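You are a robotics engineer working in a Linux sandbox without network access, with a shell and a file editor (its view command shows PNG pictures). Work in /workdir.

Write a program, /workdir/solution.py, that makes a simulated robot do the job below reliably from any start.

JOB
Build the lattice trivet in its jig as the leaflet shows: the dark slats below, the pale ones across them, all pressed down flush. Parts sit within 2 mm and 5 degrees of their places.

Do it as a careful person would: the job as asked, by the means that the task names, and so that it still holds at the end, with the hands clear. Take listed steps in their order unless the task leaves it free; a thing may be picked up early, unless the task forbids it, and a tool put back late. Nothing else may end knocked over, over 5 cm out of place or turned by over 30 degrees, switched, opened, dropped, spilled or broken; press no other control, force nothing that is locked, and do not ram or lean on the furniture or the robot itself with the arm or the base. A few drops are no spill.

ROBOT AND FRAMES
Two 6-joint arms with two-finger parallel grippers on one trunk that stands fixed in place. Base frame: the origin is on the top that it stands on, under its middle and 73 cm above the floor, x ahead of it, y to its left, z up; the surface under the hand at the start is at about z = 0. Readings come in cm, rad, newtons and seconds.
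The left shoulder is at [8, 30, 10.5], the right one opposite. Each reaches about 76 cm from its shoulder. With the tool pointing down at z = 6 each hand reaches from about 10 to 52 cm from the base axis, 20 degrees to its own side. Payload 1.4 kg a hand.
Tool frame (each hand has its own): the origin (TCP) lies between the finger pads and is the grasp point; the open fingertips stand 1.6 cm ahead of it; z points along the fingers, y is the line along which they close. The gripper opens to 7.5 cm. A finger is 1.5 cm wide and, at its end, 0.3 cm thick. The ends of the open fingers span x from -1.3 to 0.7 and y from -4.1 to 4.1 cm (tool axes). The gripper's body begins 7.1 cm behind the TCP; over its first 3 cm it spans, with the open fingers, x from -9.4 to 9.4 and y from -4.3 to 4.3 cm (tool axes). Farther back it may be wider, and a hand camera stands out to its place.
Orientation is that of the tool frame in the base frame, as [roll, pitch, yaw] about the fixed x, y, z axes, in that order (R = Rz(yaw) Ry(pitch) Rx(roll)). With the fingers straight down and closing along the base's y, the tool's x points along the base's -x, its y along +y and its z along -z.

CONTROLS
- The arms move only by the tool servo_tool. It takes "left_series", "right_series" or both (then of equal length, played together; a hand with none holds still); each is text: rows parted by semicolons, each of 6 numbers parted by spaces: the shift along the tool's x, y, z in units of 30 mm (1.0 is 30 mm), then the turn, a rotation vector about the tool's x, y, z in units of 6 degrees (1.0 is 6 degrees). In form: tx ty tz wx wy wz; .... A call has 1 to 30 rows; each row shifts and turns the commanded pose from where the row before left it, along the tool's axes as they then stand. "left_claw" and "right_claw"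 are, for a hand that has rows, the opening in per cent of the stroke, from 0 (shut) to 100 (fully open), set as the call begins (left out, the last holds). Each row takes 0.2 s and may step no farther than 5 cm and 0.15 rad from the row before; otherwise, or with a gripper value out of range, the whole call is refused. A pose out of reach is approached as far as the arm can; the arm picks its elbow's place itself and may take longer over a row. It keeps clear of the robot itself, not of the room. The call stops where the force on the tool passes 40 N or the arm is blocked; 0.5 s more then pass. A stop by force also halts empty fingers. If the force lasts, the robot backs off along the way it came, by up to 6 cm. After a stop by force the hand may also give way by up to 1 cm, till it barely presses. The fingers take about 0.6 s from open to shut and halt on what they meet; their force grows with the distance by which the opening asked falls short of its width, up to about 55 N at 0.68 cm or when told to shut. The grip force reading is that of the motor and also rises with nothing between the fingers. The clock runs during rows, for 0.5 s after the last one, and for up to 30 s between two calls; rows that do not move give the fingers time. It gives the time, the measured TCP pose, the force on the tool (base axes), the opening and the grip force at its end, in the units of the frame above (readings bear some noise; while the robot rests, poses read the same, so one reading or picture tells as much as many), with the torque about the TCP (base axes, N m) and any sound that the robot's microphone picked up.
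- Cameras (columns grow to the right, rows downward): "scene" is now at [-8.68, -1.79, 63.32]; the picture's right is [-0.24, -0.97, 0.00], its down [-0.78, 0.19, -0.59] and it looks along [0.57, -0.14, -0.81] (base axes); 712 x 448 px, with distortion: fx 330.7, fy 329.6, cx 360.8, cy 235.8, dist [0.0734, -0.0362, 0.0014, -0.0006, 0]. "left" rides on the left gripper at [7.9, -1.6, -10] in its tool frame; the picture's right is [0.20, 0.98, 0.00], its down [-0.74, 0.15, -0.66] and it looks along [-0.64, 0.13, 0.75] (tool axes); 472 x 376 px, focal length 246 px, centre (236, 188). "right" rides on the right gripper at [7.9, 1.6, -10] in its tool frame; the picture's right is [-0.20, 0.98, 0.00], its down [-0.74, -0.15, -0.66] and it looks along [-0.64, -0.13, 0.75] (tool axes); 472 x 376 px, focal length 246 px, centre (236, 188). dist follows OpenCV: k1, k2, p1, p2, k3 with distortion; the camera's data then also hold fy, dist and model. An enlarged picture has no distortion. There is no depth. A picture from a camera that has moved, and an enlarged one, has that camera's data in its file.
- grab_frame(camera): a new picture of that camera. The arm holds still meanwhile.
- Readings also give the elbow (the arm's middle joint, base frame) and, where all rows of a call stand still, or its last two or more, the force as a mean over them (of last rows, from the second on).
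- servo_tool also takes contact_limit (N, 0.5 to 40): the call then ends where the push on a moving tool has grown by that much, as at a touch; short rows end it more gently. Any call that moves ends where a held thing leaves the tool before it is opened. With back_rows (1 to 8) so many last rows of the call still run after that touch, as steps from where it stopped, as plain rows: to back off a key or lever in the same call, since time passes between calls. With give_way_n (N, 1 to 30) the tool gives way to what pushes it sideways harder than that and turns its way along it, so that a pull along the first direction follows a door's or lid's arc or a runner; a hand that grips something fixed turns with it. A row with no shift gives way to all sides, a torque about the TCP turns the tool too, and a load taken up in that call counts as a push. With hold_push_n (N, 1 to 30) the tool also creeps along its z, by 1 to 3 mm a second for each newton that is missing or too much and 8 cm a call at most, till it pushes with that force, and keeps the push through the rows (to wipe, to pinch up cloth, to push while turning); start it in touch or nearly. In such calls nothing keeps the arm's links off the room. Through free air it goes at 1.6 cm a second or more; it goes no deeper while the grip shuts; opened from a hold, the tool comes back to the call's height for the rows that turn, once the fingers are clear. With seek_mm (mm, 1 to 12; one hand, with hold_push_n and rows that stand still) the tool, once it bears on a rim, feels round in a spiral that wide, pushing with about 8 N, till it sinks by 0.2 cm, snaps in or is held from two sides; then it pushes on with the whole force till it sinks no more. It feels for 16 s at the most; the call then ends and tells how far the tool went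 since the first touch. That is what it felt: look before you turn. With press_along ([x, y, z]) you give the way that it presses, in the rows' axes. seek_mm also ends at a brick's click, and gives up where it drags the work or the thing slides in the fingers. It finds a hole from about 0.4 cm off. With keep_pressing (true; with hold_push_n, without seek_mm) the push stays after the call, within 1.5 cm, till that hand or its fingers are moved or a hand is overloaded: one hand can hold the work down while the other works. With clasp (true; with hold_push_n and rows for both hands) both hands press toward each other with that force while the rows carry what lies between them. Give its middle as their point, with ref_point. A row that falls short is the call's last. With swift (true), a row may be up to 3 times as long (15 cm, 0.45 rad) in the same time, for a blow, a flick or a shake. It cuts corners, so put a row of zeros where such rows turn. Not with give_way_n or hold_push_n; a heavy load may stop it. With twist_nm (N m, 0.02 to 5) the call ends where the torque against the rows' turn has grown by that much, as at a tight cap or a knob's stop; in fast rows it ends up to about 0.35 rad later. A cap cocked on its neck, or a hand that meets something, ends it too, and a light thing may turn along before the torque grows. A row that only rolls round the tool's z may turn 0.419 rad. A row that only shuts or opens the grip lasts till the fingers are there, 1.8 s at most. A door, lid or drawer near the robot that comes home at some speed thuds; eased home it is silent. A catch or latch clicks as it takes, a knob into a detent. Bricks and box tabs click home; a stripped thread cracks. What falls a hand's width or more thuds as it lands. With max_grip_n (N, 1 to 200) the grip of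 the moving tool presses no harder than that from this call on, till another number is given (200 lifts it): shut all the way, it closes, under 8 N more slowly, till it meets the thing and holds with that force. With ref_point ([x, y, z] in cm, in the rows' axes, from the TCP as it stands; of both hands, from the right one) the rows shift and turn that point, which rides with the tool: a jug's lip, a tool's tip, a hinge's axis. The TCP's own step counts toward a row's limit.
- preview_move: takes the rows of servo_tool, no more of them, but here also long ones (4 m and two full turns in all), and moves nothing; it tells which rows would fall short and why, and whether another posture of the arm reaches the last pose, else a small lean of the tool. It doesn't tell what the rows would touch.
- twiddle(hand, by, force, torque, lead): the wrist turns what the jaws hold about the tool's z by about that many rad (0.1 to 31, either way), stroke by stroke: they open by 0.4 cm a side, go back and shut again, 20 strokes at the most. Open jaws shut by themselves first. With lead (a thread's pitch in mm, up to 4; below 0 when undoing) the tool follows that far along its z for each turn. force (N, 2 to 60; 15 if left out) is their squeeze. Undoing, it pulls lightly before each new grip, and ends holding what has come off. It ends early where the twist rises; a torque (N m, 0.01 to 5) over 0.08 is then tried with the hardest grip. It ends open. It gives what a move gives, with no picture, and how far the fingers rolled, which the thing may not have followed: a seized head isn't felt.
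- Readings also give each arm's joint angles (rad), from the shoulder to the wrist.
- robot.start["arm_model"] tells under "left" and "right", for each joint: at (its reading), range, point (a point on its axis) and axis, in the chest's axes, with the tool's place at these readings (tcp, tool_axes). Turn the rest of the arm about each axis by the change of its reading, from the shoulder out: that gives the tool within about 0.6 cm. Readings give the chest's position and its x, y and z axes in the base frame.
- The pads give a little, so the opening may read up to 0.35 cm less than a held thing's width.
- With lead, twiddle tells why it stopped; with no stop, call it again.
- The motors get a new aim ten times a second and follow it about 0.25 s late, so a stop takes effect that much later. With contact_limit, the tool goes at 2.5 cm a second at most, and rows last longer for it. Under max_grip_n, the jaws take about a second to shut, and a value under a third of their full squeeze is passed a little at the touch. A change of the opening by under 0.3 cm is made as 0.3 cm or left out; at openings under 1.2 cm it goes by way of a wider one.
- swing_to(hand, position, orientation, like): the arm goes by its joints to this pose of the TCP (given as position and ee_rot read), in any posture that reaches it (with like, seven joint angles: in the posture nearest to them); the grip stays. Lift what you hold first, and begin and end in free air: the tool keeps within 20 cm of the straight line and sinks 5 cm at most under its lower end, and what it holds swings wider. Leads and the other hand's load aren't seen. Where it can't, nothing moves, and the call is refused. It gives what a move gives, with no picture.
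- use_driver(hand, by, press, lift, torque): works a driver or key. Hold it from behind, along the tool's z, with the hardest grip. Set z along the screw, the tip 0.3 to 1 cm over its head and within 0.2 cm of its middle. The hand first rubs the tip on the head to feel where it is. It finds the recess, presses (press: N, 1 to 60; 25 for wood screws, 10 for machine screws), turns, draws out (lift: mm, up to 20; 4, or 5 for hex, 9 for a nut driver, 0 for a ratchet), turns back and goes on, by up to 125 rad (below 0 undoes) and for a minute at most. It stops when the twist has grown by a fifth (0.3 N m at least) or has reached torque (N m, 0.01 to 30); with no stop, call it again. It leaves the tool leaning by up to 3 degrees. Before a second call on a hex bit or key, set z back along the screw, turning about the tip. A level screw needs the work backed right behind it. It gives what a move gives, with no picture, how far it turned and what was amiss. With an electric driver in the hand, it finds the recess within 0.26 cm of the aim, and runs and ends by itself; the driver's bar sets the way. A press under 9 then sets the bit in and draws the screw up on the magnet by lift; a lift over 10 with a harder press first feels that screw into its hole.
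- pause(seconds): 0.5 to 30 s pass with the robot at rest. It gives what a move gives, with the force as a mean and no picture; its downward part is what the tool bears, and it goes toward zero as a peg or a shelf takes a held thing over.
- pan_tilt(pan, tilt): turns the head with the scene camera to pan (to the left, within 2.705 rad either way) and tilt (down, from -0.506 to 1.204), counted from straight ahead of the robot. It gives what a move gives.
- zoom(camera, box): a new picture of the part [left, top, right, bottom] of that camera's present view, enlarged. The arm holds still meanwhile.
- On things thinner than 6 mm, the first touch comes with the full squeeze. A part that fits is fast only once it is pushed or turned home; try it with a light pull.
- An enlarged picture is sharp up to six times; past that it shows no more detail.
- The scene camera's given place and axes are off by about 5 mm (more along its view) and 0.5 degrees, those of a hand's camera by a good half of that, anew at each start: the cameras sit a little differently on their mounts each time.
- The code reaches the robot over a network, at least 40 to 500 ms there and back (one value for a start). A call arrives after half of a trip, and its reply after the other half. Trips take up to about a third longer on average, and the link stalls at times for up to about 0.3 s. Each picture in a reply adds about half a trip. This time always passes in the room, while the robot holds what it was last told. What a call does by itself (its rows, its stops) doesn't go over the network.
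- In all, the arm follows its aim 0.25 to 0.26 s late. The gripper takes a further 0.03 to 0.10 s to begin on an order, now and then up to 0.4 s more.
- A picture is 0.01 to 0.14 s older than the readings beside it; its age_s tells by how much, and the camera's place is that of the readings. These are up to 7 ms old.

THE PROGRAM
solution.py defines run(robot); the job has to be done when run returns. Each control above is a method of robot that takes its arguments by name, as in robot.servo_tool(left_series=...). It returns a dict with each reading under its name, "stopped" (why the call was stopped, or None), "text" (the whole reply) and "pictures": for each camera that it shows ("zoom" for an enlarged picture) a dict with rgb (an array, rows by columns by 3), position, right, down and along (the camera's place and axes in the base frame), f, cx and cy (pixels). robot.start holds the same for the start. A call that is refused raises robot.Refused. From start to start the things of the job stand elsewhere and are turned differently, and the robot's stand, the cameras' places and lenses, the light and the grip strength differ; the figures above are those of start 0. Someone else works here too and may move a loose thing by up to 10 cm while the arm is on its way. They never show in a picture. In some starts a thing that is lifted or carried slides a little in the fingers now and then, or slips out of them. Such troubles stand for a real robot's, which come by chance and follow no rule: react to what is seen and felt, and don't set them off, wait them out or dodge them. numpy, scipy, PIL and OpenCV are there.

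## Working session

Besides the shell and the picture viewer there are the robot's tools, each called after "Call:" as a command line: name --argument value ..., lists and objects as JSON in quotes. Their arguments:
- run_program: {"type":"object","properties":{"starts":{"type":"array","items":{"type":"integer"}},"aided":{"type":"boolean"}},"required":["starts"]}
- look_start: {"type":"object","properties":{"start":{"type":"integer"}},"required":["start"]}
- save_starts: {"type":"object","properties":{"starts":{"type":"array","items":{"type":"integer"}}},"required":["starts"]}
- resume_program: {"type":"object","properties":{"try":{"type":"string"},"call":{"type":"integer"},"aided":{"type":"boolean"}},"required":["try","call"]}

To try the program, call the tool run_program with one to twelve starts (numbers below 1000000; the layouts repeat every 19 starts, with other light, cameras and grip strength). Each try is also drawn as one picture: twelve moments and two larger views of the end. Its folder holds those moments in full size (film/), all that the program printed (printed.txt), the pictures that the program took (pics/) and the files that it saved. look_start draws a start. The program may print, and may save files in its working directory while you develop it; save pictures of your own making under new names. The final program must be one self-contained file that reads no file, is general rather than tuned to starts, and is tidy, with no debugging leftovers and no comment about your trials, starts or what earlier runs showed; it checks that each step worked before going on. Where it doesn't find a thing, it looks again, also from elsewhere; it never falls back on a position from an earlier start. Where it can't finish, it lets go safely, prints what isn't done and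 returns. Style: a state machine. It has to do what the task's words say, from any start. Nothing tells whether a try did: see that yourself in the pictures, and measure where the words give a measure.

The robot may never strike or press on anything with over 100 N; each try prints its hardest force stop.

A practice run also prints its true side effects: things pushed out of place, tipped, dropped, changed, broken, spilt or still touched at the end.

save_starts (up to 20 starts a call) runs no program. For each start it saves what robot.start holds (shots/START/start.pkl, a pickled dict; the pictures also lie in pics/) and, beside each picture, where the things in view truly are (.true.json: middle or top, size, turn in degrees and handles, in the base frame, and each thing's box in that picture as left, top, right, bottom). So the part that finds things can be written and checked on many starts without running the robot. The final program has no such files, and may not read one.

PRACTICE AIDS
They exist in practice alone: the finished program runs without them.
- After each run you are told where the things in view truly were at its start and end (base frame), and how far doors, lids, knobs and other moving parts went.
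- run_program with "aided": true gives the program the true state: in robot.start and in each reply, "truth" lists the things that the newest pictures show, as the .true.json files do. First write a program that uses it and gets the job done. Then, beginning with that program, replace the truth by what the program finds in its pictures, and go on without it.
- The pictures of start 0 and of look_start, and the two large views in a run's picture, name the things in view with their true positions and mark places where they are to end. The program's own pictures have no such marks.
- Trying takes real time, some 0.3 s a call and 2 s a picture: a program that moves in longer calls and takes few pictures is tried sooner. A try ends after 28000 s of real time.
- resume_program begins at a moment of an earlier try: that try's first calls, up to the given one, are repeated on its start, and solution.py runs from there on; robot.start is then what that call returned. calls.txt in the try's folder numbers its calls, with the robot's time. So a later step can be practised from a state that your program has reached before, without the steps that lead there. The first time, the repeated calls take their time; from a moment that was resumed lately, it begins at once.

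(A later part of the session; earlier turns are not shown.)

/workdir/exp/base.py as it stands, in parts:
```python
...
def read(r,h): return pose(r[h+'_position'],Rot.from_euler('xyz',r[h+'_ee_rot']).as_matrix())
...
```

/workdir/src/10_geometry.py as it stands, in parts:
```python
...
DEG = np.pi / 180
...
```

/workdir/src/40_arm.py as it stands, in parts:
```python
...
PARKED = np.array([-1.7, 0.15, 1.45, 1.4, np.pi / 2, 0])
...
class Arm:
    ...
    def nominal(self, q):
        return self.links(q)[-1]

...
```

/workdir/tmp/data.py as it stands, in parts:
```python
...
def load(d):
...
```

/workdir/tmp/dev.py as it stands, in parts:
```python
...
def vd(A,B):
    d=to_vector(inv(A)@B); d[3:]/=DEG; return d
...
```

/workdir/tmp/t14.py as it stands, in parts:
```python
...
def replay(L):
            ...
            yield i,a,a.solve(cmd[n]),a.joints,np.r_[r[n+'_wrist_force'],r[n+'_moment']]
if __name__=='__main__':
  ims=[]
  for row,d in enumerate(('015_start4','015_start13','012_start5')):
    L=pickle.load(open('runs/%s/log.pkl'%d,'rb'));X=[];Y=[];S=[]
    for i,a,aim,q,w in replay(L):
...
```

View /workdir/tmp/a.png

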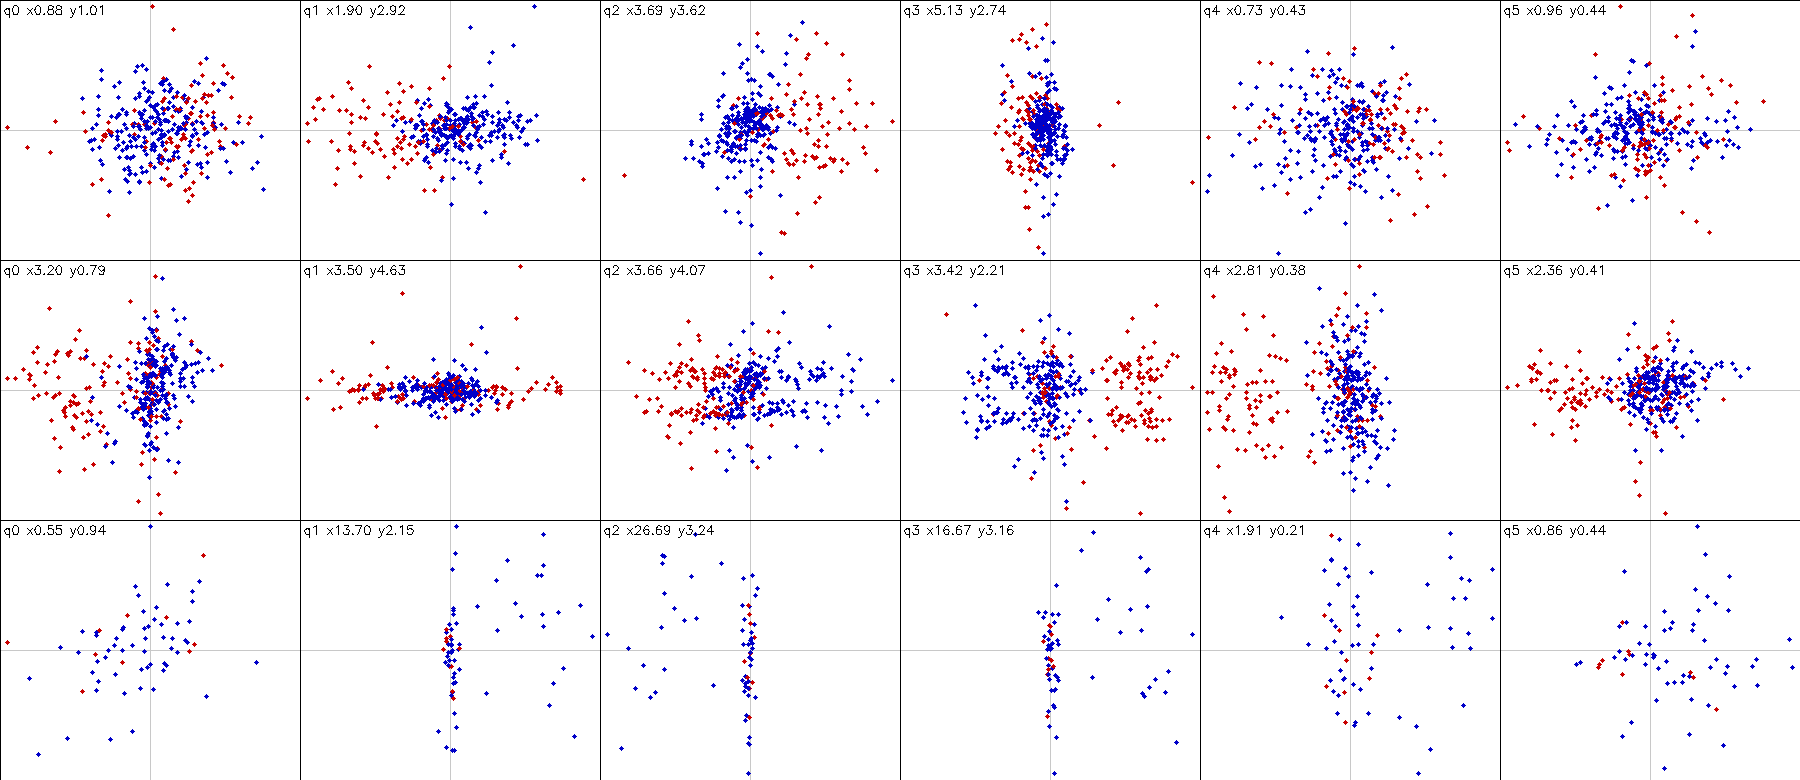

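```bash
cd /workdir && cat > tmp/t15.py <<'E'
exec(open('/workdir/tmp/t14.py').read().split("if __name__")[0])
for d in sys.argv[1:]:
    L=pickle.load(open('runs/%s/log.pkl'%d,'rb'));print(d)
    for i,a,aim,q,w in replay(L):
        if abs(aim-PARKED).max()<.2: print(i,a.name[0],(aim-q)/DEG,'cmd-PARKED',(aim-PARKED)/DEG,vd(a.nominal(q),a.nominal(aim)),w[:3])
E
python tmp/t15.py 015_start4 | cut -c1-200 | head -50; python tmp/t15.py 015_start13 | grep " r " | cut -c1-200 | head -20; grep REPLY runs/015*/debug.txt | cut -c1-300
```

```text
015_start4
1 l [ 0.05 -0.44  0.26 -0.03  0.06  0.19] cmd-PARKED [-0. -0.  0.  0. -0. -0.] [ 0.11 -0.02 -0.12 -0.05 -0.21 -0.14] [-0.2  3.5  1.3]
2 r [-0.29 -0.14 -0.28  0.21  0.02 -0.09] cmd-PARKED [-0. -0. -0.  0.  0.  0.] [-0.01 -0.16 -0.19  0.06 -0.21  0.19] [ 1.2 -2.6  1.9]
24 l [-0.19  0.78 -0.78  0.59 -0.25 -0.28] cmd-PARKED [-0. -0. -0.  0.  0.  0.] [-0.1   0.05  0.06  0.22  0.6   0.09] [ 0.5 -1.3 -1.1]
38 r [-0.38  0.36 -0.24 -0.04 -0.69 -0.58] cmd-PARKED [ 0.  0. -0. -0. -0.  0.] [-0.13 -0.04  0.09 -0.64  0.08 -0.2 ] [ 0.3  1.3 -1.3]
59 l [ 0.16 -0.04  0.27 -0.25  0.04  0.43] cmd-PARKED [ 4.5   0.72 -0.76  0.23 -0.04 -1.6 ] [-0.   -0.11  0.09 -0.01 -0.02 -0.27] [ 0.5 -3.5 -3. ]
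60 l [ 0.08 -0.15  0.2  -0.09  0.13  0.27] cmd-PARKED [-0.  0. -0.  0.  0. -0.] [ 0.05 -0.02  0.01 -0.12 -0.03 -0.19] [ 0.5  0.5 -0.7]
105 l [ 0.09 -0.56  0.79 -0.36  0.13  0.37] cmd-PARKED [ 4.5   0.69 -0.7   0.2  -0.04 -1.59] [ 0.18 -0.04  0.03 -0.12 -0.13 -0.28] [0.3 1.1 0.9]
106 l [ 0.03 -0.04  0.12 -0.17 -0.04  0.39] cmd-PARKED [-0. -0. -0.  0.  0. -0.] [-0.02 -0.05  0.04  0.04 -0.09 -0.36] [ 0.6 -0.1 -1.2]
142 l [ 0.2  -0.5   0.54 -0.24 -0.08  0.5 ] cmd-PARKED [-0. -0.  0.  0.  0. -0.] [ 0.13 -0.16 -0.03  0.1  -0.21 -0.31] [-1.1  1.5  1. ]
185 l [ 0.54 -0.71  1.09 -0.53  0.41  0.64] cmd-PARKED [ 9.07  0.95 -0.85 -0.08 -0.37 -2.68] [ 0.23 -0.23  0.08 -0.34 -0.13 -0.1 ] [0.3 0.2 0.3]
186 l [ 0.43 -0.35  0.41 -0.16  0.16  0.51] cmd-PARKED [-0. -0. -0.  0.  0. -0.] [ 0.11 -0.22 -0.01 -0.1  -0.09 -0.08] [0.3 1.6 1.1]
216 l [ 0.18 -0.07  0.3  -0.26 -0.14  0.49] cmd-PARKED [-0.  0. -0.  0.  0. -0.] [ 0.01 -0.17  0.09  0.16 -0.03 -0.31] [0.9 2.4 0.7]
248 r [-0.84 -0.42  0.66 -0.39 -0.32 -0.81] cmd-PARKED [ 0. -0.  0. -0. -0.  0.] [ 0.11 -0.41  0.06 -0.2  -0.15  0.02] [-0.2 -0.1  2.3]
269 r [-0.26 -0.01  0.09 -0.12 -0.46 -0.18] cmd-PARKED [ 0. -0.  0. -0. -0.  0.] [-0.01 -0.02  0.04 -0.42 -0.03  0.08] [-0.2 -1.7  0.4]
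289 l [ 0.34 -0.18  0.33 -0.35 -0.04  0.36] cmd-PARKED [-0.  0. -0.  0.  0. -0.] [-0.01 -0.21  0.06  0.09 -0.21 -0.02] [ 0.1  0.2 -0.2]
310 r [-0.25 -0.12  0.19 -0.28 -0.44 -0.45] cmd-PARKED [-0. -0.  0. -0. -0.  0.] [-0.04 -0.03  0.03 -0.41 -0.21 -0.2 ] [ 0.1 -1.   1.2]
333 l [ 0.39 -0.3   0.34  0.15 -0.06  0.18] cmd-PARKED [-0.  0. -0.  0.  0. -0.] [ 0.21 -0.23 -0.04  0.12  0.2   0.2 ] [ 0.1 -0.2 -0.5]
352 l [ 0.67 -0.06  0.06 -0.18  0.21  0.26] cmd-PARKED [ 9.14  1.5  -1.35  0.37 -0.09  2.62] [-0.03 -0.31  0.01 -0.11 -0.18  0.4 ] [1.8 3.2 2.1]
353 l [ 0.25 -0.6   0.5  -0.29  0.14  0.33] cmd-PARKED [-0.  0. -0.  0.  0. -0.] [ 0.11 -0.12 -0.09 -0.1  -0.38 -0.08] [ 0.3 -0.2 -0.2]
373 r [-0.39 -0.17  0.5  -0.65 -0.3  -0.71] cmd-PARKED [-0. -0.  0. -0. -0.  0.] [-0.07 -0.17  0.15 -0.25 -0.32 -0.32] [-0.5 -0.9  1. ]
397 r [-0.28 -0.21  0.81 -0.75 -0.39 -0.48] cmd-PARKED [-0. -0.  0. -0. -0.  0.] [ 0.01 -0.07  0.25 -0.35 -0.15 -0.2 ] [-0.1 -1.3  0.7]
417 l [ 0.66 -0.16  0.45 -0.1  -0.01  0.56] cmd-PARKED [-0.  0. -0.  0.  0. -0.] [ 0.14 -0.39  0.09  0.1   0.2   0.09] [-0.1  1.6  0.9]
438 r [-0.28  0.29  0.07 -0.45 -0.16 -0.48] cmd-PARKED [-0. -0.  0. -0. -0. -0.] [-0.18 -0.13  0.2  -0.12 -0.09 -0.2 ] [0.3 0.8 0.4]
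457 l [ 0.49 -0.31  0.76 -0.45  0.1   0.35] cmd-PARKED [ 9.11  1.47 -1.33  0.28 -0.09  2.57] [ 0.13 -0.25  0.15 -0.04 -0.    0.14] [ 0.2 -5.2 -3.8]
458 l [ 0.2  -0.19  0.48 -0.38 -0.09 -0.01] cmd-PARKED [-0.  0. -0.  0.  0. -0.] [ 0.04 -0.13  0.11  0.12 -0.09  0.2 ] [-0.3  2.   1.4]
478 l [ 0.42  0.13 -0.06  0.13 -0.02  0.49] cmd-PARKED [-0.  0. -0.  0.  0. -0.] [ 0.02 -0.26  0.03  0.08  0.2  -0.08] [-0.3  1.4  0.2]
497 l [ 0.38 -0.29  0.65 -0.39 -0.01  0.56] cmd-PARKED [-0.  0. -0.  0.  0. -0.] [ 0.1  -0.24  0.12  0.06 -0.03 -0.19] [ 0.   0.3 -0.3]
517 l [ 0.33 -0.21  0.67 -0.55 -0.16  0.34] cmd-PARKED [-0.  0. -0.  0.  0. -0.] [ 0.04 -0.24  0.18  0.2  -0.09 -0.02] [0.5 0.3 0. ]
537 l [ 0.6   0.13  0.25 -0.42 -0.05  0.28] cmd-PARKED [-0.  0. -0.  0.  0. -0.] [-0.09 -0.35  0.19  0.14 -0.03  0.32] [ 1.7 -3.5 -3.8]
557 l [ 0.22  0.18  0.08 -0.35 -0.17  0.24] cmd-PARKED [-0.  0. -0.  0.  0. -0.] [-0.13 -0.18  0.14  0.2  -0.09 -0.02] [-0.5  1.8  0.7]
577 l [ 0.25  0.32 -0.1  -0.3  -0.17  0.27] cmd-PARKED [-0.  0. -0.  0.  0. -0.] [-0.18 -0.2   0.14  0.2  -0.09 -0.02] [ 0.2  0.3 -0.5]
598 r [-0.59 -0.48  0.74 -0.69 -0.1  -0.9 ] cmd-PARKED [-0. -0.  0. -0. -0. -0.] [ 0.02 -0.34  0.08 -0.02 -0.43 -0.32] [ 0.6 -1.   1.1]
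619 r [-0.72 -0.4   1.24 -0.94 -0.56 -0.92] cmd-PARKED [-0. -0.  0. -0. -0.  0.] [ 0.1  -0.28  0.33 -0.46 -0.09 -0.2 ] [ 0.4 -1.  -0.8]
636 l [ 0.42  0.29 -0.05 -0.27 -0.16  0.32] cmd-PARKED [-0.  0. -0.  0.  0. -0.] [-0.15 -0.29  0.15  0.22 -0.03  0.09] [0.4 1.  0.7]
2 r [ 0.02 -0.27  0.09  0.09 -0.09  0.04] cmd-PARKED [-0. -0.  0. -0.  0. -0.] [ 0.08  0.04 -0.11 -0.09 -0.09  0.02] [ 0.  -3.3  2.3]
38 r [-0.24  0.31  0.02 -0.14 -0.34 -0.16] cmd-PARKED [-0. -0. -0.  0.  0. -0.] [-0.07 -0.04  0.18 -0.31  0.2   0.08] [0.6 0.4 0.1]
182 r [-0.43 -0.32  0.34 -0.1  -0.05 -0.11] cmd-PARKED [-0. -0. -0.  0.  0. -0.] [ 0.1  -0.21 -0.03  0.01 -0.09  0.31] [-0.1  0.3 -0.5]
222 r [-1.06  2.49 -2.95  2.78 -0.18 -1.08] cmd-PARKED [-0.  0.  0. -0.  0. -0.] [-0.12 -0.58 -0.05  0.02  2.32 -0.03] [ 0.6 -2.6  1.6]
246 r [-1.    2.59 -2.77  2.5   0.06 -0.79] cmd-PARKED [-0. -0.  0.  0. -0. -0.] [-0.17 -0.59  0.08  0.24  2.32  0.2 ] [ 0.7  0.3 -0.4]
323 r [-1.36  2.29 -2.58  2.66 -0.06 -1.42] cmd-PARKED [-0.  0. -0.  0. -0. -0.] [-0.02 -0.79 -0.    0.19  2.37 -0.09] [ 0.6 -1.8  1.2]
386 r [-1.32  2.03 -1.84  2.01 -0.31 -1.22] cmd-PARKED [-0.  0.  0. -0.  0. -0.] [ 0.02 -0.68  0.19 -0.08  2.2   0.08] [ 1.  -0.9  1.1]
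433 r [-1.57  2.29 -2.37  2.44 -0.32 -1.24] cmd-PARKED [-0.  0. -0. -0.  0. -0.] [-0.02 -0.81  0.09 -0.04  2.37  0.3 ] [ 0.7 -1.4  1. ]
472 r [-1.4   2.58 -2.46  2.02 -0.09 -1.02] cmd-PARKED [-0.  0. -0. -0.  0. -0.] [-0.25 -0.77  0.23  0.15  2.14  0.37] [ 1.7  1.  -0.5]
527 r [-1.47  2.39 -1.94  1.8  -0.4  -1.09] cmd-PARKED [-0.  0. -0.  0.  0. -0.] [-0.12 -0.72  0.34 -0.15  2.26  0.36] [-0.7 -1.7  2.1]
574 r [-1.28  2.23 -1.81  1.61 -0.24 -0.84] cmd-PARKED [-0.  0. -0.  0.  0. -0.] [-0.14 -0.65  0.33 -0.02  2.03  0.42] [ 0.1 -1.9  0.6]
629 r [-1.44  2.5  -1.99  1.69 -0.45 -1.34] cmd-PARKED [-0.  0. -0.  0.  0. -0.] [-0.19 -0.71  0.39 -0.19  2.2   0.08] [ 0.4 -1.6  0.2]
684 r [-1.52  2.52 -1.32  1.28 -0.55 -0.9 ] cmd-PARKED [-0.  0. -0.  0.  0. -0.] [-0.09 -0.69  0.68 -0.28  2.49  0.58] [ 0.  -2.   0.8]
742 r [-1.61  2.58 -1.71  1.38 -0.69 -1.11] cmd-PARKED [-0.  0. -0.  0.  0. -0.] [-0.21 -0.71  0.56 -0.41  2.26  0.47] [ 0.  -2.3  1.1]
runs/015_start13/debug.txt:690 REPLY ['clock: 1741.5', 'left hand out of reach, approached as far as the arm can: row 1 (row 1: joint 4 at its end (1 is at the shoulder); short by 1.6 cm and 0.035 rad)', "left joints allow a turn about the tool's z of: [1.396, -0.175]"]
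```

```bash
cd /workdir; cat build.sh; wc -l src/*.py; cat src/10_geometry.py
```

```text
#!/bin/bash
cd /workdir
if [ "$1" = final ]; then cat src/[0-8]*.py | grep -v '  #D$' > solution.py; else cat src/*.py $1 > solution.py; fi
python -m py_compile solution.py && wc -l solution.py
  187 src/10_geometry.py
  185 src/20_vision.py
  305 src/30_survey.py
  299 src/40_arm.py
  194 src/50_plan.py
  433 src/60_job.py
   23 src/90_rec.py
 1626 total
"""Builds the lattice trivet in its jig.

Lengths are in cm, angles in rad and poses are 4 x 4 matrices. The head camera
finds the jig and the slats, each arm is calibrated against the jig with its
hand camera, and a state machine (class Job) then sets one slat after another.
"""
import itertools
from collections import namedtuple

import cv2
import numpy as np
from scipy.optimize import least_squares
from scipy.spatial.transform import Rotation

# ------------------------------------------------------------------ geometry

EX, EY, EZ = np.eye(3)
DEG = np.pi / 180


def rot(axis, angle):
    """Rotation matrix about the axis 'x', 'y' or 'z'."""
    c, s = np.cos(angle), np.sin(angle)
    i, j = {'x': (1, 2), 'y': (2, 0), 'z': (0, 1)}[axis]
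    R = np.eye(3)
    R[i, i], R[i, j], R[j, i], R[j, j] = c, -s, s, c
    return R


def pose(position=(0, 0, 0), R=None):
    T = np.eye(4)
    T[:3, 3] = position
    if R is not None:
        T[:3, :3] = R
    return T


def turn(axis, angle):
    return pose(R=rot(axis, angle))


def inv(T):
    return pose(-T[:3, :3].T @ T[:3, 3], T[:3, :3].T)


def apply(T, points):
    return np.asarray(points) @ T[:3, :3].T + T[:3, 3]


def from_vector(d):
    """Pose from a shift and a rotation vector."""
    return pose(d[:3], cv2.Rodrigues(np.array(d[3:], float))[0])


def to_vector(T):
    return np.r_[T[:3, 3], Rotation.from_matrix(T[:3, :3]).as_rotvec()]


def unit(v):
    return v / np.maximum(np.linalg.norm(v, axis=-1, keepdims=True), 1e-9)


def heading(T):
    return np.arctan2(T[1, 0], T[0, 0])


def levelled(T, z):
    return pose([T[0, 3], T[1, 3], z], rot('z', heading(T)))


def box_distance(points, boxes):
    """Signed distance of each point from the nearest of the boxes (low, high corner)."""
    q = np.maximum(boxes[:, 0] - points[:, None], points[:, None] - boxes[:, 1])
    return (np.linalg.norm(np.maximum(q, 0), axis=2) + np.minimum(q.max(2), 0)).min(1)


def crosses(starts, ends, boxes):
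    """Whether each segment passes through one of the boxes."""
    way = (ends - starts)[:, None] + 1e-9
    a, b = (boxes[:, 0] - starts[:, None]) / way, (boxes[:, 1] - starts[:, None]) / way
    enter, leave = np.minimum(a, b).max(2), np.maximum(a, b).min(2)
    return ((enter < leave) & (leave > 0) & (enter < 1)).any(1)


# -------------------------------------------------------------------- models

class Shape:
    """A rigid thing: points on its edges, to find it, and boxes that fill it.

    An edge is given by its ends, the normals of its two faces and its bevel.
    """

    def __init__(self, look, edges, boxes, spacing=0.4):
        rows = []
        for p, q, face_a, face_b, bevel in edges:
            p, q = np.array(p, float), np.array(q, float)
            length = np.linalg.norm(q - p)
            count = max(1, round((length - 0.3) / spacing))
            for t in 0.15 + (np.arange(count) + 0.5) / count * (length - 0.3):
                rows.append(np.r_[p + t * unit(q - p), unit(q - p), face_a, face_b, bevel])
        self.look, self.edges, self.boxes = look, np.array(rows), np.array(boxes, float)


THICK, HIGH, NOTCH, PITCH = 1.2, 2.2, 1.3, 4.0
JIG_TOP, GROOVE_DEPTH, BOARD_TOP = 3.9, 0.5, 0.9


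class Slat(Shape):
    """A kind of slat. Its x runs along it; its z points up in the finished trivet."""

    def __init__(self, name, look, length, notches):
        self.name, self.length = name, length
        self.notches = (np.arange(notches) - (notches - 1) / 2) * PITCH
        up = 1 if look == 'dark' else -1
        cuts = np.r_[-length / 2, (self.notches[:, None] + [-NOTCH / 2, NOTCH / 2]).ravel(), length / 2]
        profile = [(cuts[0], -1)]
        for i in range(len(cuts) - 1):
            profile += [(cuts[i], 1 - i % 2), (cuts[i + 1], 1 - i % 2)]
        profile = np.array([(x, 0, z * up * HIGH / 2) for x, z in profile + [(cuts[-1], -1)]])
        ahead = np.roll(profile, -1, 0)
        normals = up * np.cross(unit(ahead - profile), EY)
        edges = []
        for p, q, normal, before in zip(profile, ahead, normals, np.roll(normals, 1, 0)):
            for side in (-EY, EY):
                edges.append((p + side * THICK / 2, q + side * THICK / 2, normal, side, 0.08))
            if p[2]:
                edges.append((p - EY * THICK / 2, p + EY * THICK / 2, normal, before, 0.15))
        spans = [(cuts[0], cuts[-1], -up)] + [(a, b, up) for a, b in cuts.reshape(-1, 2)]
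        boxes = [[(a, -THICK / 2, min(0, z * HIGH / 2)), (b, THICK / 2, max(0, z * HIGH / 2))] for a, b, z in spans]
        super().__init__(look, edges, boxes)


LONG_DARK = Slat('long dark slat', 'dark', 21.0, 5)
SHORT_DARK = Slat('short dark slat', 'dark', 13.5, 3)
LONG_PALE = Slat('long pale slat', 'pale', 17.5, 4)
SHORT_PALE = Slat('short pale slat', 'pale', 9.5, 2)


class Slot:
    """The place of a slat in the jig's frame, and the leaflet's step that fills it."""

    def __init__(self, step, kind, place):
        self.step, self.kind, self.pose = step, kind, place


SEAT = HIGH / 2 - GROOVE_DEPTH
SLOTS = ([Slot(step, kind, pose([0, v, SEAT]))
          for step, kind, v in ((1, LONG_DARK, -2), (1, LONG_DARK, 2), (2, SHORT_DARK, -6), (2, SHORT_DARK, 6))]
         + [Slot(step, kind, pose([u, 0, SEAT], rot('z', np.pi / 2)))
            for step, kind, u in ((3, LONG_PALE, 0), (4, LONG_PALE, -4), (4, LONG_PALE, 4),
                                  (5, SHORT_PALE, -8), (5, SHORT_PALE, 8))])


def rim(x, y, half_x, half_y, outward=1):
    """The four upper edges of a block (outward = 1) or of a pocket (-1)."""
    corners = np.array([(x + i * half_x, y + j * half_y, 0) for i, j in ((1, -1), (1, 1), (-1, 1), (-1, -1))])
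    return [(p, q, EZ, outward * np.cross(unit(q - p), EZ), 0) for p, q in zip(corners, np.roll(corners, -1, 0))]


def make_jig():
    """The jig; its origin is the middle of its top and its x runs along the dark slats."""
    grooves = np.array([(0, s.pose[1, 3], s.kind.length / 2 + 0.05, 0.65) if s.kind.look == 'dark'
                        else (s.pose[0, 3], 0, 0.8, s.kind.length / 2 + 0.25) for s in SLOTS])
    edges = rim(0, 0, 13, 10.5) + [e for groove in grooves for e in rim(*groove, outward=-1)]
    jig = Shape('jig', edges, [[(-13, -10.5, -JIG_TOP), (13, 10.5, 0)]], spacing=0.5)
    near = (abs(jig.edges[:, None, :2] - grooves[:, :2]) < grooves[:, 2:] + 0.15).all(2)
    jig.edges = jig.edges[near.sum(1) < 2]
    return jig


JIG = make_jig()
BOARD = Shape('board', rim(0, 0, 12.5, 15.5), [[(-12.5, -15.5, -BOARD_TOP), (12.5, 15.5, 0)]], spacing=0.8)
LEAFLET = Shape('leaflet', rim(6, 0, 6, 21)[1:], [[(0, -21, -1), (31, 21, 0)]], spacing=0.8)
LEAFLET_SLOPE = 62 * DEG

Thing = namedtuple('Thing', 'shape pose')


def without(things, thing):
    return [other for other in things if other is not thing]


def assembly(slots, jig=np.eye(4)):
    """The jig with the slats that sit in these slots."""
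    return [Thing(JIG, jig)] + [Thing(slot.kind, jig @ slot.pose) for slot in slots]
```

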